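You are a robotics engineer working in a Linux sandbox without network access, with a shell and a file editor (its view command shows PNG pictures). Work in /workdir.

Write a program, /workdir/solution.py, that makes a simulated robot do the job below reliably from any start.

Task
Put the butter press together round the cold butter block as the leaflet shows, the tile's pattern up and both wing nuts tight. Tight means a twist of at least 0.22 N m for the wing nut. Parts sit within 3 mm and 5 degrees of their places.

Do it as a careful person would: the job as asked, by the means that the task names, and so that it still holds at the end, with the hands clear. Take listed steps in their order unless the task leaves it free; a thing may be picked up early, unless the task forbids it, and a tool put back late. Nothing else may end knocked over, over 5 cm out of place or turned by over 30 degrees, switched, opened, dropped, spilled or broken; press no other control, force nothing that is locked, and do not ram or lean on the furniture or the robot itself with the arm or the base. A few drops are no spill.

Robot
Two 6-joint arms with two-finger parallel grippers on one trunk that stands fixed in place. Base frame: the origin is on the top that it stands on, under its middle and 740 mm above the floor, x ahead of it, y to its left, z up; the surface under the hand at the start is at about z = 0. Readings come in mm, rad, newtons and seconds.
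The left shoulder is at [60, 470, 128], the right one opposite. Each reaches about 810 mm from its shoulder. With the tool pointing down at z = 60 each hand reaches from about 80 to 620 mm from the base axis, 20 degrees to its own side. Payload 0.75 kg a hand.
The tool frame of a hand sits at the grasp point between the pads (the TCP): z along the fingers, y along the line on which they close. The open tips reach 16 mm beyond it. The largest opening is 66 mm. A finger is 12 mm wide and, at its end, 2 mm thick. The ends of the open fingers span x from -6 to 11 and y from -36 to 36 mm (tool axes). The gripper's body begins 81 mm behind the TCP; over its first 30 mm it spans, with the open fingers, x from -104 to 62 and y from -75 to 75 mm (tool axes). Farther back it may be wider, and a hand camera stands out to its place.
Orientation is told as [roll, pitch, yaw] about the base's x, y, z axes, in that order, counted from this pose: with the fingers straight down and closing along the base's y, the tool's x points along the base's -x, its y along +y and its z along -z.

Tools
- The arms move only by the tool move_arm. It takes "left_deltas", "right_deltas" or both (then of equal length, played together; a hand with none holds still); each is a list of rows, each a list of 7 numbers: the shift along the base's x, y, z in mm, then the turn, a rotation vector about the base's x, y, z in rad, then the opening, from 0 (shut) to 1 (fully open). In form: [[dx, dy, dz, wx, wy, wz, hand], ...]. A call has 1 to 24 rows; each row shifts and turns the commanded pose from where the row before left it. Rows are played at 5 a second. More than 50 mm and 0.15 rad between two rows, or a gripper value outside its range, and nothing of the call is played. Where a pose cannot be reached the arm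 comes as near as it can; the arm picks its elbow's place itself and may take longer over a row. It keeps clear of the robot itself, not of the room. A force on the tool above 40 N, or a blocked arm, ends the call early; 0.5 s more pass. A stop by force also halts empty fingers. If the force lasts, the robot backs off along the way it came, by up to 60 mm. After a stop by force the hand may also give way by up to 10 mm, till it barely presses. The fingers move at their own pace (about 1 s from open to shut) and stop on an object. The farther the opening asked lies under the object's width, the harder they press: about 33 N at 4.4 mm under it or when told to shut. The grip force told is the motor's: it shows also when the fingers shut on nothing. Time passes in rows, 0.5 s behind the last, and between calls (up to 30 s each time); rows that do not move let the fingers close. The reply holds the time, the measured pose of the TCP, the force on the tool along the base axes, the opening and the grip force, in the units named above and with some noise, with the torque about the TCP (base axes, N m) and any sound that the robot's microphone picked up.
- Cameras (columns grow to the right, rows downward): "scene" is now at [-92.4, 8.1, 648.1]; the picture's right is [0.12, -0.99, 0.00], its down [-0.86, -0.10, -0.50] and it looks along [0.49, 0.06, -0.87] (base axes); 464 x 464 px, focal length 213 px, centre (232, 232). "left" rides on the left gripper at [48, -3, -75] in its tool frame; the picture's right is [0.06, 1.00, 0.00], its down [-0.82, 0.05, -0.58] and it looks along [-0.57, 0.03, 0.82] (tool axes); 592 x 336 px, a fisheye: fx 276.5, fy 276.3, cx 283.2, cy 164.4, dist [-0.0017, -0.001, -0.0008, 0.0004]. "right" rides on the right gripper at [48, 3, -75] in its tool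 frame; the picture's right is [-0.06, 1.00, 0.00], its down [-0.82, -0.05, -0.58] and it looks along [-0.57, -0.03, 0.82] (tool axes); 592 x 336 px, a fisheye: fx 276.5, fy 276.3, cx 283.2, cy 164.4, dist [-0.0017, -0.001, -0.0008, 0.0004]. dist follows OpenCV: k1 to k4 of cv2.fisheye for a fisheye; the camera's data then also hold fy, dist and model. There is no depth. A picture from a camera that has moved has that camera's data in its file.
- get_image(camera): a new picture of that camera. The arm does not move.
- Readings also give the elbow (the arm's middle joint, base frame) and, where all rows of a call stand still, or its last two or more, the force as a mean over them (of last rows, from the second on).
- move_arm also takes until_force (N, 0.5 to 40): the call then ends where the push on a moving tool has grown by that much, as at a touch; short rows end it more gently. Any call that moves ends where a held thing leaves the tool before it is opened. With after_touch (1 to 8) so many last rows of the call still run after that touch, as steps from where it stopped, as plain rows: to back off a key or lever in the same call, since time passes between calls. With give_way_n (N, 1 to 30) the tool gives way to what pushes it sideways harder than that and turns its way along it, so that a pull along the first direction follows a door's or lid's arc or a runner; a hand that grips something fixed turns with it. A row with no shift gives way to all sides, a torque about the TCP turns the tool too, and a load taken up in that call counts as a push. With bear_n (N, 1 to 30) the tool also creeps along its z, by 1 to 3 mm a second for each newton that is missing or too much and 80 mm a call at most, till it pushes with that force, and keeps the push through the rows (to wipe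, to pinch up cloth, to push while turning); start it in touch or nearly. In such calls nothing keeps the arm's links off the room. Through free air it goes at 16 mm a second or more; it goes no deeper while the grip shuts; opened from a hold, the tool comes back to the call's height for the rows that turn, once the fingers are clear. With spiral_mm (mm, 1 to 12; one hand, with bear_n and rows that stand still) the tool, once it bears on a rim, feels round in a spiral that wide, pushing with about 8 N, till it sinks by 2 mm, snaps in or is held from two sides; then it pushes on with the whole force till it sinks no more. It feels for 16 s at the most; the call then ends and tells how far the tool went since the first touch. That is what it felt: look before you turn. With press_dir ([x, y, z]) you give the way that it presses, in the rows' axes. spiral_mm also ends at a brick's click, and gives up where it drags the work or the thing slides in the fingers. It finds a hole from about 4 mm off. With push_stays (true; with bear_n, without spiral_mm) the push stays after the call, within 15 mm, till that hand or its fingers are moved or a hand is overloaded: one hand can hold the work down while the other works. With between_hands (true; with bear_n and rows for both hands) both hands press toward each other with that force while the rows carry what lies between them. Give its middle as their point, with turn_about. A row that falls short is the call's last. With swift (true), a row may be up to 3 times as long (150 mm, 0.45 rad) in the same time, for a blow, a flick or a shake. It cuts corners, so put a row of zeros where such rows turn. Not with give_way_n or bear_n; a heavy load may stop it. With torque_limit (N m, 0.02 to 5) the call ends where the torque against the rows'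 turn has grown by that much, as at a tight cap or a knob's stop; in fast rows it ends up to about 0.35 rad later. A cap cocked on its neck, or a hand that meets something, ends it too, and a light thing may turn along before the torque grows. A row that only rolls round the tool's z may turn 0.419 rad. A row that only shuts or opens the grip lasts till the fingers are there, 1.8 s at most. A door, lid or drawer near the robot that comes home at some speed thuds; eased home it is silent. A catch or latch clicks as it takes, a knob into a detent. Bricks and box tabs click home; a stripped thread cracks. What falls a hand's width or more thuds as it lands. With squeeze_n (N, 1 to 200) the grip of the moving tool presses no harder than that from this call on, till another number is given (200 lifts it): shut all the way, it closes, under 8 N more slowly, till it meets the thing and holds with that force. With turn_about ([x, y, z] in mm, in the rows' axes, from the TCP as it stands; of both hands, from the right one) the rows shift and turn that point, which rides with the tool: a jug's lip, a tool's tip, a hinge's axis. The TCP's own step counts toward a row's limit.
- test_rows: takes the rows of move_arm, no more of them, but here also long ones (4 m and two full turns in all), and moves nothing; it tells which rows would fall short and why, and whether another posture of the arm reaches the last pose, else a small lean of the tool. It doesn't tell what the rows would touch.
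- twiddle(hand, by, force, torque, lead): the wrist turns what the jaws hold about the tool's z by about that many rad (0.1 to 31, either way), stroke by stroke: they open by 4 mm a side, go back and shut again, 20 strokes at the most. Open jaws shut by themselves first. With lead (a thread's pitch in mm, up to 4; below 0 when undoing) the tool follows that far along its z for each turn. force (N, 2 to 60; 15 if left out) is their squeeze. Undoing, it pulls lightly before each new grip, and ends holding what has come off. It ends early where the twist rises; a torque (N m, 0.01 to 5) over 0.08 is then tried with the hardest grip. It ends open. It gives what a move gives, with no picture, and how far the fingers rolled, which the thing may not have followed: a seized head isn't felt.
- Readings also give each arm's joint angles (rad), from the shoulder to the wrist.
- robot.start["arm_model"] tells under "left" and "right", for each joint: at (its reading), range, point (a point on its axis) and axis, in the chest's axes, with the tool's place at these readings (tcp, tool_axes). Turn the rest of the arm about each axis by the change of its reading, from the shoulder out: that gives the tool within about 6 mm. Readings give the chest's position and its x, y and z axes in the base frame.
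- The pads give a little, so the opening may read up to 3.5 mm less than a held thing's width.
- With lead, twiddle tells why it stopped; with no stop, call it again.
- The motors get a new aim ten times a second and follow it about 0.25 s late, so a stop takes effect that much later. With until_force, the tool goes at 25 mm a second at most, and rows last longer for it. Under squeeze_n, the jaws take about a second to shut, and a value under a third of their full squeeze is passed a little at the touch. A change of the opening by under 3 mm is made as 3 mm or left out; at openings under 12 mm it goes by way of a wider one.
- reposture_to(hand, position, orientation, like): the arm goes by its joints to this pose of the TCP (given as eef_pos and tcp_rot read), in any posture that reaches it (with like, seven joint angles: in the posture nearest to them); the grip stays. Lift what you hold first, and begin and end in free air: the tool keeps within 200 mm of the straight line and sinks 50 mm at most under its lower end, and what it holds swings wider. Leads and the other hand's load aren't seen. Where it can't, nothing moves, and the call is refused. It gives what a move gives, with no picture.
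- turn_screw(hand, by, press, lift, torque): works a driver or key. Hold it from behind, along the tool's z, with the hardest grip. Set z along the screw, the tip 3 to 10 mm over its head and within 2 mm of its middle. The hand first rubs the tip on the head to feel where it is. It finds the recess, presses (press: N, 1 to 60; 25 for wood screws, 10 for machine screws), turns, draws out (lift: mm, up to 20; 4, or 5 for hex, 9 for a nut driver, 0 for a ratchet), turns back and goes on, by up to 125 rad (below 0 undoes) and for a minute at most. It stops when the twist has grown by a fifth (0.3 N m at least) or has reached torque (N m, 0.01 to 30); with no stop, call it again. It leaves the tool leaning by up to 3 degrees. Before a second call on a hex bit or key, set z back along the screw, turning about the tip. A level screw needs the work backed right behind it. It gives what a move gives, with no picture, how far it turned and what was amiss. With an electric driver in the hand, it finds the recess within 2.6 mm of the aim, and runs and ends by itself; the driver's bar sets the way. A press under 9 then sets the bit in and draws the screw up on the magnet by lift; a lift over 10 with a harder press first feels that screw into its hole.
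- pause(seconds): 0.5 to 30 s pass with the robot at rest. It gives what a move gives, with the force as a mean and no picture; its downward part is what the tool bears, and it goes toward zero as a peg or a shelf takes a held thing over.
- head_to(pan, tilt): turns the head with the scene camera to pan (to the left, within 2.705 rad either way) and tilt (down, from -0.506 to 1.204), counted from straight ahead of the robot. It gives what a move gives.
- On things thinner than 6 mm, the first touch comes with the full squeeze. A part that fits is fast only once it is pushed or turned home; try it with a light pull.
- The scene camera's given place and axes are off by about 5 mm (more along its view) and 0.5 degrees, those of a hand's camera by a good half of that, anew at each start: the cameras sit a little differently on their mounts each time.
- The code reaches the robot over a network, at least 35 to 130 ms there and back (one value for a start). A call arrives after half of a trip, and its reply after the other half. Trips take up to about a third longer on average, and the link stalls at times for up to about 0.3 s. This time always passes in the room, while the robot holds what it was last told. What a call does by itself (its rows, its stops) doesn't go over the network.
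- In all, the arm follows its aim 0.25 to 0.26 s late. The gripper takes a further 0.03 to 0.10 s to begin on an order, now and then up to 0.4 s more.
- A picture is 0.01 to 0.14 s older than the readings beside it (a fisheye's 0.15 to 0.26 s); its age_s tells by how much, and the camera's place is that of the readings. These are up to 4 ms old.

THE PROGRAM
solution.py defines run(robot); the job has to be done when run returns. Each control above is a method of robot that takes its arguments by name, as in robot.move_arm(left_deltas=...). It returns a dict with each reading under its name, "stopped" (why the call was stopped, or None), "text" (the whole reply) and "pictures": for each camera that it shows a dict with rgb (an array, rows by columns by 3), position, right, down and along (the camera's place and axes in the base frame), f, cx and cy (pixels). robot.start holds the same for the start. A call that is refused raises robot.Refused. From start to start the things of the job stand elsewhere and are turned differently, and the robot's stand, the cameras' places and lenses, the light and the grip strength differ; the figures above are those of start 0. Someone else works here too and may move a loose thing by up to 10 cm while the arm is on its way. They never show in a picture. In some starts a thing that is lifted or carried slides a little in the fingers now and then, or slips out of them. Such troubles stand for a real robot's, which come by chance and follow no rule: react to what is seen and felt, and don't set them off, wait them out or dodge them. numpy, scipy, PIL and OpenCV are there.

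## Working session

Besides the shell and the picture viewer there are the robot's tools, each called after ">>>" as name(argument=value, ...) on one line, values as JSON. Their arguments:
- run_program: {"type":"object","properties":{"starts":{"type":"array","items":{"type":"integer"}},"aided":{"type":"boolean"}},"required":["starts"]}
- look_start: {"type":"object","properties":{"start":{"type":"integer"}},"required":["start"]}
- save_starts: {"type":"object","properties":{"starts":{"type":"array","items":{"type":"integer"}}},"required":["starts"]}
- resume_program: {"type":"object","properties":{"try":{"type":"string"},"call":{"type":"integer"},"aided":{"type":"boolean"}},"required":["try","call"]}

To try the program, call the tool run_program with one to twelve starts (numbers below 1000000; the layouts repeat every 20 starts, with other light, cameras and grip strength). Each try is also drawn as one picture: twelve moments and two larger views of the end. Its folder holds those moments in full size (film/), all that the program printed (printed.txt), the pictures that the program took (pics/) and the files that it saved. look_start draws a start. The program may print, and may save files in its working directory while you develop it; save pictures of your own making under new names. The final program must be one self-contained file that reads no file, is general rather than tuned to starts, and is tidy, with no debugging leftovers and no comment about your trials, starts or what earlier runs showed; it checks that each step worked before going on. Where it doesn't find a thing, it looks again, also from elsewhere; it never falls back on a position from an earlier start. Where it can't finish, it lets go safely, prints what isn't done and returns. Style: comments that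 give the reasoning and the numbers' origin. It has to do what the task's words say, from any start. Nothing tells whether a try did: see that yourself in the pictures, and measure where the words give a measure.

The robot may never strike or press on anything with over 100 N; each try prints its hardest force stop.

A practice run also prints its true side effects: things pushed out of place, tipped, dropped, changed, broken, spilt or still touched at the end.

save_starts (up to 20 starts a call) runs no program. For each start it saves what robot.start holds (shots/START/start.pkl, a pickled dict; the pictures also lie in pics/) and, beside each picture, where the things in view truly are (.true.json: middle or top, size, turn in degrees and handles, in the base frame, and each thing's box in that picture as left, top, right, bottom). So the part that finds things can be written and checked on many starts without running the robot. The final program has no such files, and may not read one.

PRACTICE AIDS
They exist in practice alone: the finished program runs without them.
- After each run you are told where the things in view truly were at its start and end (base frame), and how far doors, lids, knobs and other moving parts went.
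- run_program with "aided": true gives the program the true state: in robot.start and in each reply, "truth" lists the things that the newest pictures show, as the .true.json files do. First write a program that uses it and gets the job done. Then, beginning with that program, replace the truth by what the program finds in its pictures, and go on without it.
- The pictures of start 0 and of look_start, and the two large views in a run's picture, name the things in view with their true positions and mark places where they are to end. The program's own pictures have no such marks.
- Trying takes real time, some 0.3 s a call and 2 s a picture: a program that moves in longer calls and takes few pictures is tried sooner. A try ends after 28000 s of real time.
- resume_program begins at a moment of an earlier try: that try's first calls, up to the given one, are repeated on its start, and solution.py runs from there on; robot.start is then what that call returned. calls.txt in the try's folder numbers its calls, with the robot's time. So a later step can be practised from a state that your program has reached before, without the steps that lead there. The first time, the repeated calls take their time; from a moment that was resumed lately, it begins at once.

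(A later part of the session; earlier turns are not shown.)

```bash
cd /workdir/dev; cat head.txt; cat p1_arm.py
```

```text
"""Puts a butter press together round a cold butter block.

The order is the leaflet's: the tile with its pattern up, the butter, two long
boards, two end boards, four pegs, the plunger bar, two collars, two wing nuts.

The arms' readings are off by up to 25 mm, and the parts have about 1 mm of play.
So all is done by the hand cameras, which fit the parts' edges:

1. A look round calibrates both arms and finds the base and the parts.
2. The base is slid to where both hands can point down at all of it.
3. Each part is inspected, turned upright if need be, and taken. Over its seat
   it is measured against the base, set lightly on the rim, and wiggled in.
   It counts as done once it is seen in its seat.
4. The nuts are screwed down in half turns, and tightened turn about.

A step that goes wrong raises a Mishap. The hands then free themselves, look
again for the base and for what is lost, and the step is done anew.
"""

from collections import namedtuple
from copy import copy
from dataclasses import dataclass
from functools import lru_cache
from itertools import product

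import cv2
import numpy as np
from scipy.optimize import least_squares
from scipy.spatial import ConvexHull, KDTree
from scipy.spatial.transform import Rotation
np.set_printoptions(precision=2, suppress=True, linewidth=170)  # DEV
def mm(p): return (six(p) * [1e3, 1e3, 1e3, 1, 1, 1]).round(1)  # DEV
def log(*a): print(*[round(float(x), 2) if isinstance(x, (float, np.floating)) else x for x in a])  # DEV
class DEV: draw = save = truth = butter = staticmethod(lambda *a: None)  # DEV


class Mishap(Exception):
    """A step did not go as planned. It may be tried again."""


class Slip(Mishap):
    """The robot has felt something leave its fingers."""


# ---------------------------------------------------------------------------
# Poses: 4 x 4 matrices, in mm and rad
# ---------------------------------------------------------------------------


def pose(rotation=np.eye(3), place=(0, 0, 0)):
    result = np.eye(4)
    result[:3, :3], result[:3, 3] = rotation, place
    return result


def shift(x=0, y=0, z=0):
    return pose(place=(x, y, z))


def turn(x=0, y=0, z=0):
    """The turn by a rotation vector."""
    return pose(cv2.Rodrigues(np.array([x, y, z], float))[0])


def nudge(step):
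    """The pose for six numbers: a rotation vector and a shift."""
    return shift(*step[3:]) @ turn(*step[:3])


def six(p):
    """The inverse of nudge."""
    return np.r_[Rotation.from_matrix(p[:3, :3]).as_rotvec(), p[:3, 3]]


def inv(p):
    return pose(p[:3, :3].T, -p[:3, :3].T @ p[:3, 3])


def apply(p, points):
    return np.asarray(points, float) @ p[:3, :3].T + p[:3, 3]


def heading(p):
    return np.arctan2(p[1, 0], p[0, 0])


def flat(p):
    """A pose, set level on the table."""
    return shift(*p[:2, 3]) @ turn(z=heading(p))


def slope(p):
    """The angle between a pose's z and the vertical."""
    return np.arccos(np.clip(p[2, 2], -1, 1))


def distance(a, b):
    return np.linalg.norm(a[:3, 3] - b[:3, 3])


def between(a, b, share):
    step = six(inv(a) @ b)
    return a @ nudge(share * step)


def ring(count, span=2 * np.pi):
    """Turns about z, spread evenly."""
    return [turn(z=span * i / count) for i in range(count)]


def pointing_down(yaw=0, lean=0):
    """The tool's turn when it faces along yaw, its fingers leaning ahead."""
    return turn(z=yaw) @ turn(y=np.pi - lean)


# ---------------------------------------------------------------------------
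# The arms
# ---------------------------------------------------------------------------

# Link lengths and joint ranges as in robot.start["arm_model"]. Here the
# shoulder and elbow angles count from the upright and the straight arm.
UPPER_ARM, FOREARM, WRIST_TO_TCP = 305.9, 300.0, 200.0
JOINT_LOW = np.array([-3.0, -1.55, 0.22, -2.0, 0.25, -2.98])
JOINT_HIGH = np.array([3.0, 1.38, 2.85, 2.0, 2.12, 2.98])
FULL_OPENING = 66.0
# A joint stays where it is while its command is within about 0.01 rad (the
# shoulder) or 0.006 rad (the others). These steps cross that band both ways.
TAKE_UP = np.array([0.020, 0.030, 0.016, 0.020, 0.020, 0.025])


class Arm:
    """One arm. Poses given to it and by it are true ones, as far as its joint
    offsets are known; `aim` is the command, in the robot's own terms."""

    def __init__(self, robot, side, readings):
        self.robot, self.side, self.readings = robot, side, readings
        model = robot.start["arm_model"][side]
        self.shoulder = np.add(model["point"][1], robot.start["chest position"])
        self.offsets = np.zeros(6)
        self.aim = self.sent = self.read()
        self.opening = FULL_OPENING

    def forward(self, q):
        upper = turn(z=q[0]) @ turn(y=q[1])
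        fore = upper @ turn(y=q[2])
        tool = fore @ turn(z=q[3]) @ turn(y=q[4]) @ turn(z=q[5])
        tool[:3, 3] = (self.shoulder + UPPER_ARM * upper[:3, 2]
                       + FOREARM * fore[:3, 2] + WRIST_TO_TCP * tool[:3, 2])
        return tool

    def stretch(self, tool):
        """The distance from the shoulder to the wrist."""
        return np.linalg.norm(apply(tool, (0, 0, -WRIST_TO_TCP)) - self.shoulder)

    def joints(self, tool):
        """Joint angles for a pose; out of reach, those of the straight arm."""
        x, y, z = apply(tool, (0, 0, -WRIST_TO_TCP)) - self.shoulder
        cosine = (x * x + y * y + z * z - UPPER_ARM ** 2 - FOREARM ** 2) / (2 * UPPER_ARM * FOREARM)
        elbow = np.arccos(np.clip(cosine, -1, 1))
        swing = np.arctan2(y, x)
        lift = np.arctan2(np.hypot(x, y), z) - np.arctan2(
            FOREARM * np.sin(elbow), UPPER_ARM + FOREARM * np.cos(elbow))
        wrist = (turn(z=swing) @ turn(y=lift + elbow))[:3, :3].T @ tool[:3, :3]
        return np.array([swing, lift, elbow, np.arctan2(wrist[1, 2], wrist[0, 2]),
                         np.arccos(np.clip(wrist[2, 2], -1, 1)), np.arctan2(wrist[2, 1], -wrist[2, 0])])

    def reaches(self, tool):
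        q = self.joints(tool) - self.offsets
        return bool(np.all(q > JOINT_LOW) and np.all(q < JOINT_HIGH))

    def read(self):
        roll_pitch_yaw = self.readings[self.side + "_tcp_rot"]
        return pose(Rotation.from_euler("xyz", roll_pitch_yaw).as_matrix(),
                    self.readings[self.side + "_eef_pos"]) @ pointing_down()

    def true(self, read):
        return self.forward(self.joints(read) + self.offsets)

    def command(self, tool):
        return self.forward(self.joints(tool) - self.offsets)

    @property
    def tool(self):
        return self.true(self.read())

    @property
    def wrist(self):
        return self.joints(self.tool)[5]

    @property
    def width(self):
        return self.readings[self.side + "_gripper_width"]

    @property
    def force(self):
        return np.array(self.readings[self.side + "_wrist_force"])

    @property
    def twist(self):
        """The torque against a clockwise turn, seen from above."""
        return self.readings[self.side + "_torque"][2]

    def send(self, steps, opening, **options):
        """Plays rows of six numbers. Tells whether a torque limit ended them;
        any other stop is a mishap."""
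        if opening is not None:
            self.opening = float(np.clip(opening, 0, FULL_OPENING))
        for first in range(0, len(steps), 24):
            rows = [[*map(float, step), self.opening / FULL_OPENING] for step in steps[first:first + 24]]
            try:
                self.readings.update(self.robot.move_arm(**{self.side + "_deltas": rows}, **options))
            except self.robot.Refused as refusal:
                self.readings["stopped"] = str(refusal)
            for row in rows:
                self.sent = turn(*row[3:6]) @ self.sent
            stopped = self.readings["stopped"] or ""
            if stopped or "out of reach" in self.readings["text"]:
                # Either way the robot's command is no longer the one sent.
                short, self.aim, self.sent = distance(self.aim, self.read()), self.read(), self.read()
                log("  !", self.robot.n, stopped[:90], short)
                if "torque grew" in stopped:
                    return True
                if stopped or short > 25:
                    raise (Slip if "left the tool" in stopped else Mishap)(stopped or "a place is out of reach")
                break
        return False

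    def play(self, aims, opening=None, still=0, pace=40.0, **options):
        """Runs through commanded poses, at most `pace` mm a row, and then
        stands still for some rows."""
        steps = []
        for aim in aims:
            spin = six(aim @ inv(self.aim))[:3]
            count = int(max(distance(aim, self.aim) / pace, np.linalg.norm(spin) / 0.14)) + 1
            steps += [np.r_[aim[:3, 3] - self.aim[:3, 3], spin] / count] * count
            self.aim = aim
        return self.send(steps + [np.zeros(6)] * still, opening, **options)

    def roll(self, angle, pace, opening=None, sink=0.0, still=0, **options):
        """Turns the last joint alone, at most `pace` rad a row."""
        count = int(abs(angle) / pace) + 1
        self.aim = shift(z=-sink) @ self.aim @ turn(z=angle)
        steps = [np.r_[0, 0, -sink, angle * self.sent[:3, 2]] / count] * count
        return self.send(steps + [np.zeros(6)] * still, opening, **options)

    def swing(self, start, goal):
        """Poses from one to another with all joints moving evenly, which
        stays within reach and within the joints' ranges."""
        a, b = self.joints(start), self.joints(goal)
        count = int(np.max(np.abs(b - a) / [0.06, 0.06, 0.08, 0.12, 0.12, 0.12])) + 1
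        return [self.forward(a + (b - a) * (i + 1) / count) for i in range(count)]
```

```bash
cd /workdir/dev; cat p2_vision.py
```

```text
from p1_arm import *  # DEV

# ---------------------------------------------------------------------------
# Shapes, and fitting their edges to a picture
# ---------------------------------------------------------------------------


class Shape:
    """A solid of plates (a convex outline in x and z, counterclockwise, and its
    two faces' y) and upright cylinders (x, y, radius, z0, z1), less cuts and
    bores of the same kinds, with points strewn along its edges."""

    def __init__(self, plates=(), rounds=(), cuts=(), bores=(), lines=(), spacing=3.0):
        self.rounds = np.reshape([*rounds, *bores], (-1, 5)).astype(float)
        self.signs = np.repeat([1, -1, 1, -1], [len(plates), len(cuts), len(rounds), len(bores)])
        self.flanks, self.spacing = rounds, spacing
        faces, seams = [], []
        for outline, *sides in (*plates, *cuts):
            near, far = (np.insert(np.array(outline, float), 1, y, axis=1) for y in sides)
            along = np.roll(near, -1, axis=0) - near
            out = np.cross((0, 1, 0), along) / np.linalg.norm(along, axis=1, keepdims=True)
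            planes = np.r_[np.c_[out, np.sum(out * near, 1)], [(0, -1, 0, -sides[0]), (0, 1, 0, sides[1])]]
            faces.append(np.resize(planes, (8, 4)))
            for i in range(len(near)):
                seams += [(near[i], near[i] + along[i], out[i], planes[-2, :3]),
                          (far[i], far[i] + along[i], out[i], planes[-1, :3]), (near[i], far[i], out[i], out[i - 1])]
        self.faces = np.reshape(faces, (-1, 8, 4))
        points, ways = [], []
        for a, b, first, second in seams:
            on, way = self.strew(a, b)
            keep = self.is_edge(on, first, second)
            points.append(on[keep]), ways.append(way[keep])
        for x, y, radius, *levels in self.rounds:
            angle = np.linspace(0, 2 * np.pi, max(16, int(2 * np.pi * radius / spacing)), False)
            out = np.c_[np.cos(angle), np.sin(angle), 0 * angle]
            for z in levels:
                on = radius * out + (x, y, z)
                keep = self.is_edge(on, out, np.eye(3)[2])
                points.append(on[keep]), ways.append(np.cross(out, (0, 0, 1))[keep])
        for ends in lines:
            on, way = self.strew(*np.array(ends, float))
            points.append(on), ways.append(way)
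        self.points, self.ways = np.vstack(points), np.vstack(ways)
        self.middle, self.half = (self.points.min(0) + self.points.max(0)) / 2, np.ptp(self.points, axis=0) / 2

    def strew(self, a, b):
        length = np.linalg.norm(b - a)
        count = max(2, int(length / self.spacing))
        share = (np.arange(count)[:, None] + 0.5) / count
        return a + share * (b - a), np.tile((b - a) / length, (count, 1))

    def across_faces(self, vectors):
        return np.tensordot(vectors, self.faces[..., :3], (1, 2))

    def holds(self, points):
        p = points[:, None]
        in_plate = np.all(self.across_faces(points) < self.faces[..., 3], axis=2)
        x, y, radius, low, high = self.rounds.T
        in_round = (np.hypot(p[..., 0] - x, p[..., 1] - y) < radius) & (p[..., 2] > low) & (p[..., 2] < high)
        return np.c_[in_plate, in_round] @ self.signs > 0

    def is_edge(self, points, a, b):
        """Of the four quarters round a true edge, one or three are solid."""
        return sum(self.holds(points + 0.1 * (i * a + j * b)) * 1 for i in (-1, 1) for j in (-1, 1)) % 2 == 1

    def hides(self, points, eye):
        """Whether the line of sight to each point runs through the solid."""
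        p, ray = points[:, None], (eye - points + 1e-6)[:, None]
        outward = self.across_faces(ray[:, 0])
        cross = (self.faces[..., 3] - self.across_faces(points)) / outward
        enter, leave = np.where(outward < 0, cross, 0).max(2), np.where(outward > 0, cross, 1).min(2)
        off, flat = p[..., :2] - self.rounds[:, :2], ray[..., :2]
        square = np.sum(flat * flat, 2)
        middle = -np.sum(off * flat, 2) / square
        half = np.sqrt(np.maximum(middle ** 2 - (np.sum(off * off, 2) - self.rounds[:, 2] ** 2) / square, 0))
        a, b = (self.rounds[:, 3] - p[..., 2]) / ray[..., 2], (self.rounds[:, 4] - p[..., 2]) / ray[..., 2]
        enter = np.c_[enter, np.maximum(middle - half, np.minimum(a, b))]
        leave = np.c_[leave, np.minimum(middle + half, np.maximum(a, b))]
        inside = np.maximum(np.minimum(leave, 1) - np.maximum(enter, 0), 0) @ self.signs
        return inside * np.linalg.norm(ray[:, 0], axis=1) > 0.3

    def edges(self, eye):
        """The edge points that an eye sees, and the way the edge runs at each."""
        points, ways = [self.points], [self.ways]
        for x, y, radius, low, high in self.flanks:
            toward = np.arctan2(eye[1] - y, eye[0] - x)
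            aside = np.arccos(min(1, radius / (np.hypot(eye[0] - x, eye[1] - y) + 1e-6)))
            for angle in (toward - aside, toward + aside):
                foot = np.array([x + radius * np.cos(angle), y + radius * np.sin(angle), 0])
                on, way = self.strew(foot + (0, 0, low), foot + (0, 0, high))
                points.append(on), ways.append(way)
        points, ways = np.vstack(points), np.vstack(ways)
        seen = ~self.hides(points, eye)
        return points[seen], ways[seen]


def sample(image, pixels, how=cv2.INTER_LINEAR):
    """The image's values at an array of pixel places (a by b by 2)."""
    return cv2.remap(image, pixels.astype(np.float32), None, how)


# A fit's pose; the share of the edges in view that agree with it; the share
# of the edges that are in view; and what it tells, as an information matrix.
Fit = namedtuple("Fit", "place score share told")
# A tint is a range of red less green and one of green less blue, both as
# shares of the sum of the three.
ANY_TINT = (-1.0, 1.0), (-1.0, 1.0)


class Picture:
    """A hand camera's picture, and where the camera was."""

    def __init__(self, data, camera=np.eye(4)):
        self.data, self.camera, self.rgb = data, camera, data["rgb"]
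        self.focal, self.centre = np.float32([[data["f"], data["fy"]], [data["cx"], data["cy"]]])
        self.dist = np.float32(data["dist"])
        # The lens leaves the corners black, beyond about 1.06 rad from the axis.
        self.free = np.zeros(self.rgb.shape[:2], np.uint8)
        cv2.circle(self.free, tuple(map(int, self.centre)), int(1.06 * data["f"]), 1, -1)
        self.free[:3] = self.free[-3:] = self.free[:, :3] = self.free[:, -3:] = 0
        # Shapes, with their poses, that may stand in front of what is looked for.
        self.others = []

    def project(self, points):
        return self.lens(apply(inv(self.camera), points))

    def lens(self, points):
        """Pixels of points in the camera's axes, by OpenCV's fisheye model."""
        radius = np.hypot(points[..., 0], points[..., 1]) + 1e-9
        angle = np.arctan2(radius, points[..., 2])
        k, square = self.dist, np.minimum(angle * angle, 1.7)
        bent = angle * (1 + square * (k[0] + square * (k[1] + square * (k[2] + square * k[3]))))
        return points[..., :2] * (bent / radius)[..., None] * self.focal + self.centre

    def cover(self, points, margin=3):
        """The free part of the picture, less the outline round these points."""
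        hull = cv2.convexHull(np.rint(self.project(points)).astype(np.int32))
        free = cv2.fillConvexPoly(self.free.copy(), hull, 0)
        return cv2.polylines(free, [hull], True, 0, 2 * margin)

    def outline(self, shape, place):
        """A shape's edge points in free view, their pixels and normals, and
        their share of all that face the camera."""
        points, ways = shape.edges((inv(place) @ self.camera)[:3, 3])
        pixels = self.project(apply(place, points))
        along = self.project(apply(place, points + 0.1 * ways)) - pixels
        along /= np.linalg.norm(along, axis=1, keepdims=True) + 1e-12
        seen = sample(self.free, pixels[None], cv2.INTER_NEAREST)[0] > 0
        for other, where in self.others:
            seen[seen] = ~other.hides(apply(inv(where) @ place, points[seen]), (inv(where) @ self.camera)[:3, 3])
        return points[seen], pixels[seen], along[seen] @ [[0, 1], [-1, 0]], seen.mean()

    def near(self, tint):
        """1 within 3 px of a tint, else 0."""
        red, green, blue = cv2.GaussianBlur(np.float32(self.rgb), (0, 0), 1).transpose(2, 0, 1)
        chroma = np.dstack([red - green, green - blue]) / (red + green + blue + 30)[..., None]
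        return cv2.dilate(cv2.inRange(chroma, *zip(*tint)), np.ones((7, 7))) / np.float32(255)

    def yellowed(self):
        """A copy in greys that tell how yellow each pixel is. Butter has 20 to
        60 levels less blue than red and green; a halo in glare has up to 8."""
        red, green, blue = cv2.GaussianBlur(np.float32(self.rgb), (0, 0), 0.7).transpose(2, 0, 1)
        yellow = cv2.morphologyEx((red + green) / 2 - blue - 1.8 * np.abs(red - green), cv2.MORPH_OPEN, np.ones((3, 3)))
        picture = copy(self)
        picture.rgb = np.dstack([20 + 200 * np.clip((yellow - 1) / 50, 0, 1) ** 0.7] * 3)
        return picture

    @lru_cache(maxsize=12)
    def slopes(self, blur=0):
        """The slopes of the three colours to the right and downward. They
        count against the brightness round them, so that shade hides no edge."""
        if blur:
            return [cv2.GaussianBlur(image, (0, 0), blur) for image in self.slopes()]
        rgb = np.float32(self.rgb)
        smooth = cv2.GaussianBlur(rgb, (0, 0), 0.7)
        gain = 20 / (cv2.GaussianBlur(rgb @ np.full(3, 1 / 3, np.float32), (0, 0), 6)[..., None] + 40)
        return [cv2.Sobel(smooth, -1, 1, 0) * gain, cv2.Sobel(smooth, -1, 0, 1) * gain]

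    def match(self, pixels, normals, reach):
        """For each edge point, how far along its normal the picture has an
        edge (a near and strong one is preferred), how clear that is, and on
        which side it is brighter."""
        steps = np.arange(-2 * reach - 1, 2 * reach + 1.1, 0.5)
        across = pixels[:, None] + steps[:, None] * normals[:, None]
        along = normals[:, None] @ [[0, 1], [-1, 0]]
        slope_across = sum(sample(image, across + offset * along, cv2.INTER_CUBIC) * normals[:, axis, None, None]
                           for offset in (-1, 0, 1) for axis, image in enumerate(self.slopes()))
        strength = np.linalg.norm(slope_across, axis=2) / 3
        before, here, after = strength[:, :-2], strength[:, 1:-1], strength[:, 2:]
        merit = ((here > before) & (here >= after)) * here / (here + 10) * np.exp(-0.5 * (steps[1:-1] / reach) ** 2)
        best = np.arange(len(pixels)), merit.argmax(1)
        before, here, after, found = before[best], here[best], after[best], merit[best] > 0
        offset = steps[best[1] + 1] + found * 0.25 * (before - after) / np.minimum(before - 2 * here + after, -1e-6)
        bright_side = slope_across[best[0], best[1] + 1].sum(1) / (27 ** 0.5 * here + 1e-6)
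        return offset, found * here ** 2 / (here ** 2 + 25), bright_side


def fit(pictures, shape, guess, doubt, start=None, farthest=2.5):
    """The pose near a guess at which a shape's edges lie on the pictures'.
    `doubt` is the guess's spread: three turns and three shifts, along the
    shape's axes and about its middle."""
    # A seventh unknown is how far bright faces spill over their edges, in px.
    place, prior = guess if start is None else start, np.diag(1 / np.square([*doubt, 0.25]))
    middle = shift(*shape.middle)
    for reach in (*np.geomspace(farthest, 1, int(2 * farthest) + 1), 1):
        rows, shares = [], []
        for picture in pictures:
            points, pixels, normals, share = picture.outline(shape, place)
            shares.append(share)
            if len(points) >= 12:
                offset, clear, bright_side = picture.match(pixels, normals, reach)
                moved = picture.project(apply(place, points[:, None] + 0.01 * np.eye(3)))
                pull = np.einsum("nij,nj->ni", moved - pixels[:, None], normals) / 0.01
                # Neighbouring points err alike, so all count as 60 of 0.4 px.
                worth = np.full(len(points), min(1, 60 / len(points)) / 0.4 ** 2)
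                rows.append(np.c_[offset, clear, worth, np.cross(points - shape.middle, pull), pull, -bright_side])
        if not rows:
            return Fit(guess, 0.0, 0.0, np.zeros((6, 6)))
        (offset, clear, worth), jacobian = np.vstack(rows)[:, :3].T, np.vstack(rows)[:, 3:]
        step, away = np.zeros(7), np.r_[six(inv(guess @ middle) @ place @ middle), 0]
        for _ in range(3):
            weight = worth * clear / (1 + (2 * (offset - jacobian @ step) / reach) ** 2)
            told = jacobian.T @ (weight[:, None] * jacobian)
            step = np.linalg.solve(told + prior, jacobian.T @ (weight * offset) - prior @ away)
        place = place @ middle @ nudge(step[:6]) @ inv(middle)
    return Fit(place, float(np.mean(clear * np.exp(-(offset - jacobian @ step) ** 2))), max(shares), told[:6, :6])


def lattice(pictures, shape, guess, doubt, size=20000, tries=4):
    """Tries a lattice of poses out to twice the doubt. Returns the best few
    that differ, as (merit, pose), and the lattice's pitch in px."""
    views = []
    for picture in pictures:
        points, pixels, normals, _ = picture.outline(shape, guess)
        if len(points) >= 12:
            every = slice(None, None, len(points) * len(pictures) // 120 + 1)
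            views.append((picture, points[every] - shape.middle, pixels[every], normals[every]))
    if not views:
        return [(0.0, guess)], 1.5
    middle = guess @ shift(*shape.middle)
    # How the points move across their edges with each of the six freedoms;
    # the lattice runs along the mixes of these that move them most.
    moves = np.vstack([np.transpose([np.sum((picture.project(apply(middle @ nudge(step), points)) - pixels) * normals, 1)
                                     for step in 0.01 * np.diag(doubt)]) / 0.01
                       for picture, points, pixels, normals in views])
    _, sizes, mixes = np.linalg.svd(moves / np.sqrt(len(moves)), full_matrices=False)
    pitch = 1.5
    while np.prod(2 * np.rint(2 * sizes / pitch) + 1) > size:
        pitch *= 1.05
    grid = np.meshgrid(*[np.arange(-n, n + 1) * 2 / (n + 0.5) for n in np.rint(2 * sizes / pitch)])
    mixed = np.stack(grid, -1).reshape(-1, 6)
    steps = mixed @ mixes * doubt
    spun = Rotation.from_rotvec(steps[:, :3]).as_matrix()
    merit = np.zeros(len(steps))
    for (picture, points, _, normals), first in product(views, range(0, len(steps), 1000)):
        some, seen = slice(first, first + 1000), inv(picture.camera) @ middle
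        where = picture.lens(np.float32(points) @ np.float32(seen[:3, :3] @ spun[some]).transpose(0, 2, 1)
                             + np.float32(apply(seen, steps[some, None, 3:])))
        across = sum(sample(image, where) * np.float32(normals[:, axis, None])
                     for axis, image in enumerate(picture.slopes(round(2 * pitch) / 4)))
        strength = np.sqrt(np.einsum("ijk,ijk->ij", across, across))
        free = sample(picture.free, where, cv2.INTER_NEAREST)
        merit[some] += np.where(free, strength / (strength + 12 / pitch), 0.2).sum(1) / len(moves)
    found = []
    for _ in range(min(tries, len(merit))):
        best = merit.argmax()
        found.append((merit[best], middle @ nudge(steps[best]) @ shift(*-shape.middle)))
        merit[np.linalg.norm((mixed - mixed[best]) * sizes, axis=1) < 2.5] = 0
    return found, pitch


def search(pictures, shape, guess, doubt, tries=4, size=20000):
    """As fit, for a guess too rough for it."""
    starts, pitch = lattice(pictures, shape, guess, doubt, size, tries)
    return best_of(fit(pictures, shape, guess, doubt, start, pitch + 1) for _, start in starts)


def best_of(fits):
    return max(fits, key=lambda found: found.score)


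def orient(pictures, shape, middle, turns, doubt, tries=5):
    """As search, for a thing that may lie in any of several ways."""
    starts = [(*found[0], pitch) for found, pitch in (
        lattice(pictures, shape, shift(*middle) @ way @ shift(*-shape.middle), doubt, 1500, 1) for way in turns)]
    starts.sort(key=lambda start: -start[0])
    return best_of(search(pictures, shape, place, np.multiply(doubt, [1, 1, 1, 0.5, 0.5, 0.5]), 2, 3000)
                   for _, place, _ in starts[:tries])


def edge_maps(pictures, grid, tint):
    """How clear an edge of each of eight directions, beside a tint, is at each
    point of a grid in the room. In the mean over the pictures, only edges that
    really lie at the grid's height stay sharp."""
    total, count = np.zeros((8, *grid.shape[:2]), np.float32), np.zeros(grid.shape[:2], np.float32)
    for picture in pictures:
        pixels = picture.project(grid).astype(np.float32)
        steep = picture.camera[2, 3] - grid[..., 2] > 0.65 * np.linalg.norm(grid[..., :2] - picture.camera[:2, 3], axis=2)
        free = steep & (sample(picture.free, pixels, cv2.INTER_NEAREST) > 0)
        # The picture's slopes, turned from its own axes to the grid's.
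        slopes = [sample(image, pixels)[free] for image in picture.slopes()]
        ways = [np.gradient(pixels, axis=axis)[free] for axis in (0, 1)]
        scale = np.sqrt(np.sum(np.square(ways), (0, 2)) / 2)[:, None] + 1e-6
        gx, gy = ((slopes[0] * way[:, :1] + slopes[1] * way[:, 1:]) / scale for way in ways)
        xx, xy, yy = np.sum([gx * gx, gx * gy, gy * gy], 2) * sample(picture.near(tint), pixels)[free]
        for i, angle in enumerate(np.arange(8) * np.pi / 8):
            along = np.maximum((xx - yy) * np.cos(2 * angle) + 2 * xy * np.sin(2 * angle), 0) / (xx + yy + 60)
            total[i][free] += along * along
        count += free
    return (total + 0.02) / (count + 0.3)


def scan(pictures, shape, attitude, ground, count, turns=2, tint=ANY_TINT):
    """The likeliest poses of a shape on a grid of ground points, by the
    outline that it has from above. Returns (merit, pose) pairs."""
    cell = ground[1, 0, 0] - ground[0, 0, 0]
    attitude = shift(*-apply(attitude, shape.middle) * (1, 1, 0) - (0, 0, apply(attitude, shape.points)[:, 2].min())) @ attitude
    points, ways = shape.edges(apply(inv(attitude), (0, 0, 5000)))
    points, ways = apply(attitude, points), ways @ attitude[:3, :3].T
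    level = np.percentile(points[:, 2], 75)
    keep = np.flatnonzero((np.abs(points[:, 2] - level) < 6) & (np.abs(ways[:, 2]) < 0.5))
    keep = keep[::len(keep) // 70 + 1]
    reach = int(np.linalg.norm(points[keep, :2], axis=1).max() / cell) + 2
    maps = [np.pad(cv2.GaussianBlur(cv2.dilate(image, np.ones((2, 2))), (0, 0), 0.6), reach)
            for image in edge_maps(pictures, ground + (0, 0, level), tint)]
    rows, columns = ground.shape[:2]
    yaws = np.linspace(0, 2 * np.pi / turns, int(4 * reach / turns) + 1, False)
    best, best_yaw = np.zeros((2, rows, columns), np.float32)
    for yaw in yaws:
        cells = np.rint(apply(turn(z=yaw), points[keep])[:, :2] / cell).astype(int) + reach
        bins = np.rint((np.arctan2(ways[keep, 1], ways[keep, 0]) + yaw) * 8 / np.pi + 4).astype(int) % 8
        merit = sum(maps[i][row:row + rows, column:column + columns] for i, (row, column) in zip(bins, cells)) / len(keep)
        best_yaw[merit > best], best = yaw, np.maximum(merit, best)
    found = []
    for _ in range(count):
        row, column = np.unravel_index(best.argmax(), best.shape)
        found.append((best[row, column], shift(*ground[row, column]) @ turn(z=best_yaw[row, column]) @ attitude))
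        cv2.circle(best, (int(column), int(row)), int(20 / cell), 0, -1)
    return found
```

```bash
cd /workdir/dev; cat p3_parts.py p4_hand.py
```

```text
from p2_vision import *  # DEV

# ---------------------------------------------------------------------------
# The parts. Sizes in mm, measured in the hand cameras' pictures. Each part's
# origin is under its middle, with x along its length and z up.
# ---------------------------------------------------------------------------

BOTH = (-1, 1)
MAT_TOP, BASE_TOP, FLOOR, BUTTER_TOP, ROD_TOP = 8.0, 30.0, 22.0, 76.0, 136.5
# A nut slides down a rod's bare end to the thread, and is screwed to the collar.
THREAD_TOP, COLLAR_TOP, PITCH = 125.5, 118.0, 1.25
ROD_X, SLOT_Y, NOTCH_X, HOLE_X, HOLE_Y = 100.0, 34.0, 56.0, 28.0, 48.0


def box(half_x, half_y, low, high, x=0.0, y=0.0):
    return [(x - half_x, low), (x + half_x, low), (x + half_x, high), (x - half_x, high)], y - half_y, y + half_y


def base_with(*plates):
    return Shape([box(125, 68, 3, BASE_TOP), *plates],
                 rounds=[(i * ROD_X, 0, 3.8, BASE_TOP, ROD_TOP) for i in BOTH],
                 cuts=[box(49.5, 25.3, FLOOR, BASE_TOP)] + [box(78.5, 6.45, FLOOR, BASE_TOP, y=i * SLOT_Y) for i in BOTH],
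                 bores=[(i * HOLE_X, j * HOLE_Y, 4.8, 12, BASE_TOP) for i in BOTH for j in BOTH], spacing=4)


BASE, BASE_AND_BAR = base_with(), base_with(box(117.9, 16, 91.7, 106))
# The tile's twelve printed ovals, as short tangents, fix its pose better than
# its pale outline does, and they show only while the pattern is up.
TILE = Shape([box(48.3, 24.6, 0.5, 20)], lines=[
    [(i * x + 4.1 * np.cos(a + da), j * 7.5 + 4.9 * np.sin(a + da), 20) for da in (-0.12, 0.12)]
    for i in BOTH for j in BOTH for x in (12.5, 22.5, 32.5) for a in np.arange(6) * np.pi / 3])
BUTTER = Shape([box(45.1, 23.3, 0.5, 33.3)])
LONG_BOARD = Shape([box(77.9, 6, 0, 64)], cuts=[box(6.5, 6, 36, 64, x=i * NOTCH_X) for i in BOTH])
END_BOARD = Shape([box(53.8, 6, 0, 56)], cuts=[box(6.6, 6, 0, 28.8, x=i * SLOT_Y) for i in BOTH])
PEG = Shape(rounds=[(0, 0, 4.6, 0, 18), (0, 0, 6.9, 18, 61.7)], spacing=1.5)
BAR = Shape([box(48, 26.4, 0.5, 15.7), box(117.9, 16, 15.7, 30)], bores=[(i * ROD_X, 0, 4.8, 15.7, 30) for i in BOTH])
COLLAR = Shape(rounds=[(0, 0, 13, 0, 12)], bores=[(0, 0, 4.5, 0, 12)], spacing=1.5)
WING = np.array([(7, 2.6), (16.6, 5.3), (22, 13.4), (21, 24), (14, 25), (7, 13)])
NUT = Shape([(WING, -1.5, 1.5), (WING[::-1] * (-1, 1), -1.5, 1.5)], rounds=[(0, 0, 8.6, 0, 12)],
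            bores=[(0, 0, 4.2, 0, 12)], spacing=1.5)
MAT, SLAB = Shape([box(130, 140, 0, MAT_TOP)], spacing=6), Shape([box(125, 68, 0, BASE_TOP)])
# The leaflet is an A3 card that leans back by 30 degrees. It is known by its
# sides and by its dark plan of the press; its origin is under its foot.
CARD = apply(turn(y=0.53), [(0, y, z) for y in range(-210, 211, 15) for z in range(0, 316, 15)])
LEAFLET = Shape(spacing=5, lines=apply(turn(y=0.53), [[(0, i * 210, 30), (0, i * 210, 200)] for i in BOTH]
                                       + [[(0, y, 16), (0, y, 86)] for y in (-61, -189)]
                                       + [[(0, -61, z), (0, -189, z)] for z in (16, 86)]))

# A finger in the tool's axes, with y counted outward from its pad: the tip's
# near and far corner, and points far up the outer and the inner edge.
FINGER = np.array([[8.82, 0.34, 17.4], [-0.98, -0.11, 16.2], [18.38, 23.88, -32.6], [-20.82, 5.53, -37.39]])


def finger(points, side, width):
    return (np.asarray(points, float) + (0, width / 2, 0)) * (1, side, 1)


def finger_edges(width):
    lines = []
    for side in BOTH:
        near, far, outer, inner = finger(FINGER, side, width)
        for a, b, first, last in ((near, outer, 0.04, 0.88), (near, far, 0.12, 0.88), (far, inner, 0.04, 1)):
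            lines.append((a + first * (b - a), a + last * (b - a)))
    return Shape(lines=lines, spacing=1.5)


def mask_fingers(picture, tool, width):
    """Takes the fingers out of a picture's free part: the blade, and the boss
    and carrier behind it, which fill the picture's lower corners."""
    blade = [*FINGER, (-30, 9, -62), (-30, 40, -66), (20, 4, -48)]
    boss = [(25.5, 0, -42), (25.5, 29, -42), (25.5, 29, -56), (25.5, 0, -56), (20, 29, -36), (20, 0, -36),
            (-5, 4, -66), (0, 70, -68), (20, 50, -62)]
    for side in BOTH:
        for corners in (blade, boss):
            corners = finger(corners, side, width)
            along = corners[:, None] + np.linspace(0, 1, 5)[:, None, None, None] * (corners - corners[:, None])
            picture.free = picture.cover(apply(tool, along.reshape(-1, 3)))


# The tips' corners, and the corners of the gripper's body and of its camera.
TIP_CORNERS = [(x, 2, 17) for x in (-1, 9)]
BODY_CORNERS = np.array([(x, side * y, z) for side in BOTH for x, y, z in (
    (-104, 30, -81), (-104, 30, -111), (-30, 75, -81), (30, 75, -81), (65, 25, -63), (65, 25, -111))])


def gripper_depth(points, opening):
    """How deep points (tool axes) lie in the room that the gripper takes up,
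    the gap between its fingers included. Below zero they lie outside."""
    x, y, back = points[:, 0], np.abs(points[:, 1]), 17 - points[:, 2]
    fingers = [back, 110 - back, x + 1 + 0.37 * back, 9 + 0.3 * back - x, opening / 2 + 2 + 0.46 * back - y]
    body = [back - 90, 230 - back, x + 104, 65 - x, 75 - y]
    return np.maximum(np.min(fingers, 0), np.min(body, 0))


def tips(x=0, y=0, z=0, yaw=0, lean=0):
    """The tool's pose with the middle of its fingertips at a point."""
    return shift(x, y, z) @ pointing_down(yaw, lean) @ shift(x=-4, z=-17)


@dataclass(eq=False)
class Kind:
    """A kind of part, and how it is found, taken and put in."""
    name: str
    shape: Shape
    side: str               # the hand on whose side it is laid out
    seats: list             # its places, counted from the base
    grip: np.ndarray        # the tool's pose on it for putting it in
    width: float            # its width there
    opening: float          # the fingers' opening on the way to it
    entry: float            # how far over its seat it first meets the press
    hover: float            # how far over its seat it is clear of everything
    loose: float = 2.5      # how far over its seat it is safely in
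    drop: float = 3.0       # how far over its seat it may be let go
    foot: float = 0.0       # the height on it that first meets the press
    lean: tuple = (0.02, 0.03)  # how it leans outward, along x and y, to go in
    aside: tuple = (0, 0)   # how far outward it is held meanwhile
    sweep: tuple = (9, 5.5)  # how far it is wiggled, first outward along x
    symmetry: int = 2       # in how many turns about z it looks the same
    turns: int = 2          # in how many turns about z it may go in
    squeeze: float = 200    # the most that it may be squeezed with, in N
    own_eye: bool = False   # whether the hand that holds it sees it well
    tint: tuple = ANY_TINT
    plain: float = 0.5      # the score of a fit at which it counts as seen
    seated: float = 0.55    # the same in its seat, whose own edges add to it
    rests: tuple = ()       # other ways to lie, each with the regrips it needs
    steady: float = 0.1     # how far off such a way it may be set down
    pinches: tuple = ()     # pairs of points at which it can be turned over
    room: float = 14        # by how much the fingers open beyond them

    def __post_init__(self):
        self.rests = [(np.eye(4), 0), *self.rests]
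        self.ups = np.array([[*(rest @ spin)[2, :3], regrips] for rest, regrips in self.rests for spin in ring(self.symmetry)])

    def shown(self, pictures):
        """Pictures as they show this kind best. Glare washes the butter's top
        out to the white of the table, but a trace of yellow stays."""
        return [picture.yellowed() for picture in pictures] if self.shape is BUTTER else pictures

    def alike(self, rest):
        """In how many turns about the vertical it looks the same at a rest."""
        return self.symmetry if abs(rest[2, 2]) > 0.99 else 1

    def unrest(self, ups):
        """For directions (part axes) that are to point up: 10 for each regrip
        that would be left to do, and up to 4 for being set down askew."""
        askew = np.arccos(np.clip(ups @ self.ups[:, :3].T, -1, 1)) / self.steady
        return np.min(10 * self.ups[:, 3] + 4 * askew + 40 * (askew > 1), -1)


def across(half, *places):
    """Pinches across y at some (x, z)."""
    return [[(x, -half, z), (x, half, z)] for x, z in places]


def all_round(radius, z):
    return [apply(spin, across(radius, (0, z))[0]) for spin in ring(12, np.pi)]


def ears(inner, outer, z):
    """Pinches between a board's notches and its ends."""
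    return [[(i * inner, 0, z), (i * outer, 0, z)] for i in BOTH]


QUARTER = np.pi / 2
ON_END, ON_SIDE = turn(y=QUARTER), turn(x=QUARTER)
# In the leaflet's order. The grips on the tile and the butter lean so that
# the gripper's body passes the rods. The butter breaks under a full grip. The
# pegs are held so that the fingers' narrower side faces the boards.
KINDS = [
    Kind("pattern tile", TILE, "right", [shift(z=FLOOR)], tips(z=10.5, lean=0.19), 50, 66, entry=8, hover=13,
         own_eye=True, seated=0.5, rests=[(ON_END, 1), (ON_SIDE, 2), (turn(y=np.pi), 2)], steady=0.13,
         pinches=across(24.6, (-36, 10), (36, 10)) + [[(x, 0, 0), (x, 0, 20)] for x in (-30, 30)]),
    Kind("butter", BUTTER, "right", [shift(z=42)], tips(z=14, lean=0.1), 48, 66, entry=0, hover=6,
         lean=(0, 0), sweep=(0, 0), squeeze=8, plain=0.35,
         rests=[(ON_END, 1), (ON_SIDE, 2)], steady=0.2,
         pinches=across(23.3, (-25, 17), (25, 17)) + [[(x, 0, 0), (x, 0, 33)] for x in (-20, 20)]),
    Kind("long board", LONG_BOARD, "left", [shift(0, i * SLOT_Y, FLOOR) for i in BOTH], tips(z=54), 12, 30,
         entry=8, hover=60, lean=(0.015, 0.06), aside=(-1, 1.5),
         rests=[(ON_SIDE, 1)], pinches=ears(62.5, 77.9, 52), room=7),
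    Kind("end board", END_BOARD, "left", [shift(i * NOTCH_X, 0, BASE_TOP) @ turn(z=QUARTER) for i in BOTH],
         tips(z=45), 12, 30, entry=56, hover=61, loose=22, drop=22, lean=(0.06, 0.015),
         rests=[(ON_SIDE, 1)], pinches=ears(40.6, 53.8, 12), room=7),
    Kind("peg", PEG, "left", [shift(i * HOLE_X, j * HOLE_Y, 12) @ turn(z=j * QUARTER) for j in BOTH for i in BOTH],
         tips(x=2.5, z=38), 14, 30, entry=18, hover=79, loose=11, lean=(-0.13, 0.01), aside=(2.5, 0.3), sweep=(-9, 0),
         symmetry=24, turns=1, own_eye=True, tint=((0.2, 1.0), (-1.0, 1.0)), seated=0.45,
         rests=[(ON_SIDE, 1)], pinches=all_round(6.9, 45)),
    Kind("plunger bar", BAR, "right", [shift(z=76)], tips(z=18.5), 32, 54,
         entry=45, hover=50, loose=7, foot=15.7, lean=(0.01, 0.06)),
    Kind("collar", COLLAR, "right", [shift(i * ROD_X, 0, 106) @ turn(z=QUARTER) for i in BOTH], tips(z=2), 26, 42,
         entry=30.5, hover=37, loose=22, lean=(-0.2, 0), aside=(-2.5, 0), sweep=(9, 2), symmetry=24, own_eye=True,
         tint=((-0.02, 0.06), (-0.05, 0.06)), seated=0.42, rests=[(turn(x=0.55), 1), (ON_SIDE, 1)], steady=0.5,
         pinches=all_round(13, 6)),
    Kind("wing nut", NUT, "right", [shift(i * ROD_X, 0, THREAD_TOP) @ turn(z=QUARTER) for i in BOTH], tips(x=-2, z=1.5), 17, 34,
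         entry=11, hover=17, loose=4.5, lean=(-0.2, 0), aside=(-2.5, 0), sweep=(9, 2), own_eye=True,
         tint=((-0.02, 0.2), (0.13, 1.0)), seated=0.45, steady=0.55,
         rests=[(ON_SIDE @ turn(z=roll), 1) for roll in (0, 0.35, -0.35)] + [(turn(x=2.05), 1), (turn(x=np.pi), 2)],
         pinches=[[(-22, 0, 13), (22, 0, 13)], [(0, 0, 0), (0, 0, 12)]]),
]


@dataclass(eq=False)
class Part:
    """A part's pose counts from the robot while it is loose, and from the base
    once it is put in."""
    kind: Kind
    place: np.ndarray

    @property
    def middle(self):
        return apply(self.place, self.kind.shape.middle)

    @property
    def points(self):
        return apply(self.place, self.kind.shape.points)

    def has_colour(self, shown):
        """A plain block's edges fit many things, so some of the butter must be
        clearly yellow; in glare that is only its shaded side."""
        if self.kind.shape is not BUTTER:
            return True
        inside = np.concatenate([picture.rgb[picture.free > picture.cover(self.points, 1), 0] for picture in shown])
        return np.sum(inside > 120) > 0.04 * len(inside)
from p3_parts import *  # DEV

# ---------------------------------------------------------------------------
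# A hand: its camera, its calibration and its moves
# ---------------------------------------------------------------------------

# How far the joints' true angles may lie from their readings (one sigma).
OFFSET_DOUBT = np.array([0.015, 0.012, 0.012, 0.06, 0.03, 0.05])
VERBOSE = False  # DEV
ANY_POSE = np.array([0.1, 0.1, 0.1, 9, 9, 9])
TURN_ROUND = np.array([0, 0.022, 0.008, 0, 0.008, 0])
CLEAR_HEIGHT = ROD_TOP + 30


class Hand(Arm):
    def __init__(self, robot, side, readings):
        super().__init__(robot, side, readings)
        data = robot.start["pictures"][side]
        left, _, right = np.linalg.svd(np.transpose([data["right"], data["down"], data["along"]]))
        self.mount = inv(self.read()) @ pose(left @ right, data["position"])
        # The kind of part that it holds, and that part's pose in the tool's axes.
        self.held, self.grip = None, np.eye(4)
        # The fingers' opening when they took it.
        self.span = 0.0
        # Where this hand sees the base. The two hands differ by some mm.
        self.base = None
        self.outward = np.sign(self.shoulder[1])

    def snap(self):
        picture = Picture(self.robot.get_image(camera=self.side)["pictures"][self.side], self.tool @ self.mount)
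        picture.hand, picture.read, picture.width = self, self.read(), self.width
        return picture

    def look(self):
        picture = self.snap()
        mask_fingers(picture, self.tool, picture.width)
        return picture

    def hold(self, grip):
        """Notes how the load sits. The pads centre it and square it up, so
        only its shifts along them and its turn between them are taken."""
        about = shift(*(self.grip @ shift(*self.held.shape.middle))[:3, 3])
        _, pitch, _, x, _, z = six(inv(about) @ grip @ inv(self.grip) @ about)
        self.grip = about @ nudge([0, pitch, 0, x, 0, z]) @ inv(about) @ self.grip

    def has_lost(self):
        return bool(self.held) and self.width < 0.6 * self.span

    def update(self, pictures):
        """Tells pictures anew where they were taken from."""
        for picture in pictures:
            picture.camera = self.true(picture.read) @ self.mount

    def find_mount(self, pictures):
        """Finds where the camera sits from the open fingers in its pictures.
        In the mean of several, only the fingers stay sharp."""
        mean = Picture(dict(pictures[0].data, rgb=np.mean([p.rgb for p in pictures], 0, np.float32)), self.mount)
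        found = search([mean], finger_edges(pictures[0].width), np.eye(4), [0.005] * 3 + [3] * 3)
        if found.score > 0.6:
            self.mount = inv(found.place) @ self.mount
        self.update(pictures)
        for picture in pictures:
            mask_fingers(picture, self.true(picture.read), picture.width)

    def gap(self, point):
        """How far a point is from the shoulder, seen from above."""
        return np.linalg.norm(point[:2] - self.shoulder[:2])

    def strain(self, tool):
        """How awkward a pose is for the arm."""
        q = self.joints(tool)
        return 100 * (not self.reaches(tool)) + max(self.stretch(tool) - 560, 0) / 10 + 0.3 * q[5] ** 2 + q[3] ** 2

    @property
    def foot(self):
        """What leads the way down, in the tool's axes."""
        return self.grip @ shift(z=self.held.foot) if self.held else shift(z=17)

    def within_reach(self, aim):
        """A commanded pose, leaned about its foot as far as the arm needs."""
        foot = shift(*(aim @ self.foot)[:3, 3])
        out = aim[:2, 3] - self.shoulder[:2]
        axis = np.array([out[1], -out[0], 0]) / np.linalg.norm(out)
        for lean in np.arange(0, 1.0, 0.01):
            leaned = foot @ turn(*lean * axis) @ inv(foot) @ aim
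            if self.stretch(leaned) < 594 and self.joints(leaned)[4] < JOINT_HIGH[4]:
                return leaned
        return aim

    def play(self, aims, *arguments, **options):
        aims = [self.within_reach(aim) for aim in aims]
        try:
            return super().play(aims, *arguments, **options)
        except Slip:
            # It also stops so for a part that is set down or let go.
            if self.held:
                raise
            return super().play(aims[-1:], *arguments, **options)

    def line(self, start, goal, pitch=30):
        count = int(distance(start, goal) / pitch) + 1
        return [self.within_reach(between(start, goal, (i + 1) / count)) for i in range(count)]

    def raised(self, aim, height):
        """A commanded pose, lifted till fingers and load are above a height."""
        load = [apply(self.grip, self.held.shape.points)] if self.held else []
        lowest = apply(self.true(aim), np.vstack([BODY_CORNERS, TIP_CORNERS, *load]))[:, 2].min()
        return shift(z=max(height - lowest, 0)) @ aim

    def route(self, goal, height):
        """The commanded poses up to a height, across, and down to a pose. The
        way down is slow, so that a force stop would come in time."""
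        start, goal = self.aim, self.command(goal)
        up, down = self.line(start, self.raised(start, height)), self.line(goal, self.raised(goal, height), 18)
        return up, self.swing(up[-1], down[-1]), down[-2::-1] + [self.within_reach(goal)]

    def travel(self, goal, opening=None, height=CLEAR_HEIGHT):
        self.play(sum(self.route(goal, height), []), opening, still=2)

    def park(self):
        spot = shift(260, 450 * self.outward, 260) @ pointing_down()
        if distance(self.tool, spot) > 30:
            self.travel(spot)

    def settle(self, goal, opening=None, rise=10.0, within=0.3, tries=4):
        """Comes to a pose precisely. Friction holds each joint short of its
        command, so every try backs off and lets all joints arrive from the
        side that they keep on the way down; what is missing is added. Arrivals
        scatter by about 0.5 mm, so a small miss is only half believed."""
        goal = self.within_reach(self.command(goal))
        q = self.joints(goal)
        way = np.where(self.joints(shift(z=-10) @ goal) - q < -0.001, -1, 1)
        back = shift(z=rise) @ self.forward(q - way * TAKE_UP)
        for _ in range(tries):
            self.play([back, back] + [between(back, goal, share) for share in (0.55, 0.85, 1)], opening, still=2)
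            miss = six(inv(goal @ self.foot) @ self.read() @ self.foot)
            size = np.linalg.norm(miss * [30, 30, 60, 1, 1, 0.3])
            self.aim = between(goal, self.read(), 1 if size > 2 else 0.5)
            if VERBOSE: print("   settle", (miss * [1e3, 1e3, 1e3, 1, 1, 1]).round(2))  # DEV
            if size < within:
                break

    def slide(self, step, opening=None, pace=10.0, still=2, **options):
        """Shifts the command by a step in the robot's axes."""
        self.play(self.line(self.aim, shift(*step) @ self.aim), opening, still, pace, **options)

    def rise(self, height, pace=8.0):
        """Lifts the tool straight up after a way down. The joints that turn
        round first cross their friction together, else the tool veers by 5 mm."""
        goal, q = self.tool[2, 3] + height, self.joints(self.aim)
        way = np.sign(np.round(self.joints(shift(z=10) @ self.aim) - q, 3))
        start = self.forward(q + way * TURN_ROUND)
        self.play([start] + self.line(start, shift(z=height) @ start), pace=pace, still=0)
        if self.tool[2, 3] < goal - 3:
            self.slide((0, 0, goal - self.tool[2, 3]), pace=pace, still=0)


# One look at a thing: the hand, its joint readings, the thing's middle in the
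# tool's axes, and the weights that make a miss there a number of sigmas.
Sighting = namedtuple("Sighting", "hand joints local weight")


def sighting(picture, shape, found):
    # Beyond a fit's own doubt, the arm's play moves the camera by this much.
    doubt = np.linalg.inv(found.told + 1e-3 * np.eye(6)) + np.diag(np.square([0.002] * 3 + [0.4] * 3))
    return Sighting(picture.hand, picture.hand.joints(picture.read),
                    picture.hand.mount @ inv(picture.camera) @ found.place @ shift(*shape.middle),
                    np.linalg.cholesky(np.linalg.inv(doubt)).T)


def calibrate(hands, things):
    """Finds the joint offsets under which things that lie on the table are
    seen level, at its height, and in one place from every side. Each thing
    comes as its shape and its sightings. Returns their poses."""
    count = 6 * len(hands)
    start = np.r_[np.ravel([hand.offsets for hand in hands]), np.zeros(4 * len(things))]
    scale = np.r_[np.tile(OFFSET_DOUBT, len(hands)), [10, 10, 1, 0.03] * len(things)]

    def seen(view, x):
        return view.hand.forward(view.joints + x[:count].reshape(-1, 6)[hands.index(view.hand)]) @ view.local

    first = [flat(seen(views[0], start) @ shift(*-shape.middle)) for shape, views in things]

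    def places(x):
        return [shift(*step[:3]) @ place @ turn(z=step[3]) for place, step in zip(first, x[count:].reshape(-1, 4))]

    def misses(x):
        result = [(x / scale)[:count], x[count + 2::4]]
        for (shape, views), place in zip(things, places(x)):
            result += [view.weight @ six(inv(seen(view, x)) @ place @ shift(*shape.middle)) for view in views]
        return np.concatenate(result)

    x = least_squares(misses, start, x_scale=scale, loss="soft_l1", f_scale=2, max_nfev=30).x
    for hand, offsets in zip(hands, x[:count].reshape(-1, 6)):
        hand.offsets = offsets
    return places(x)
```

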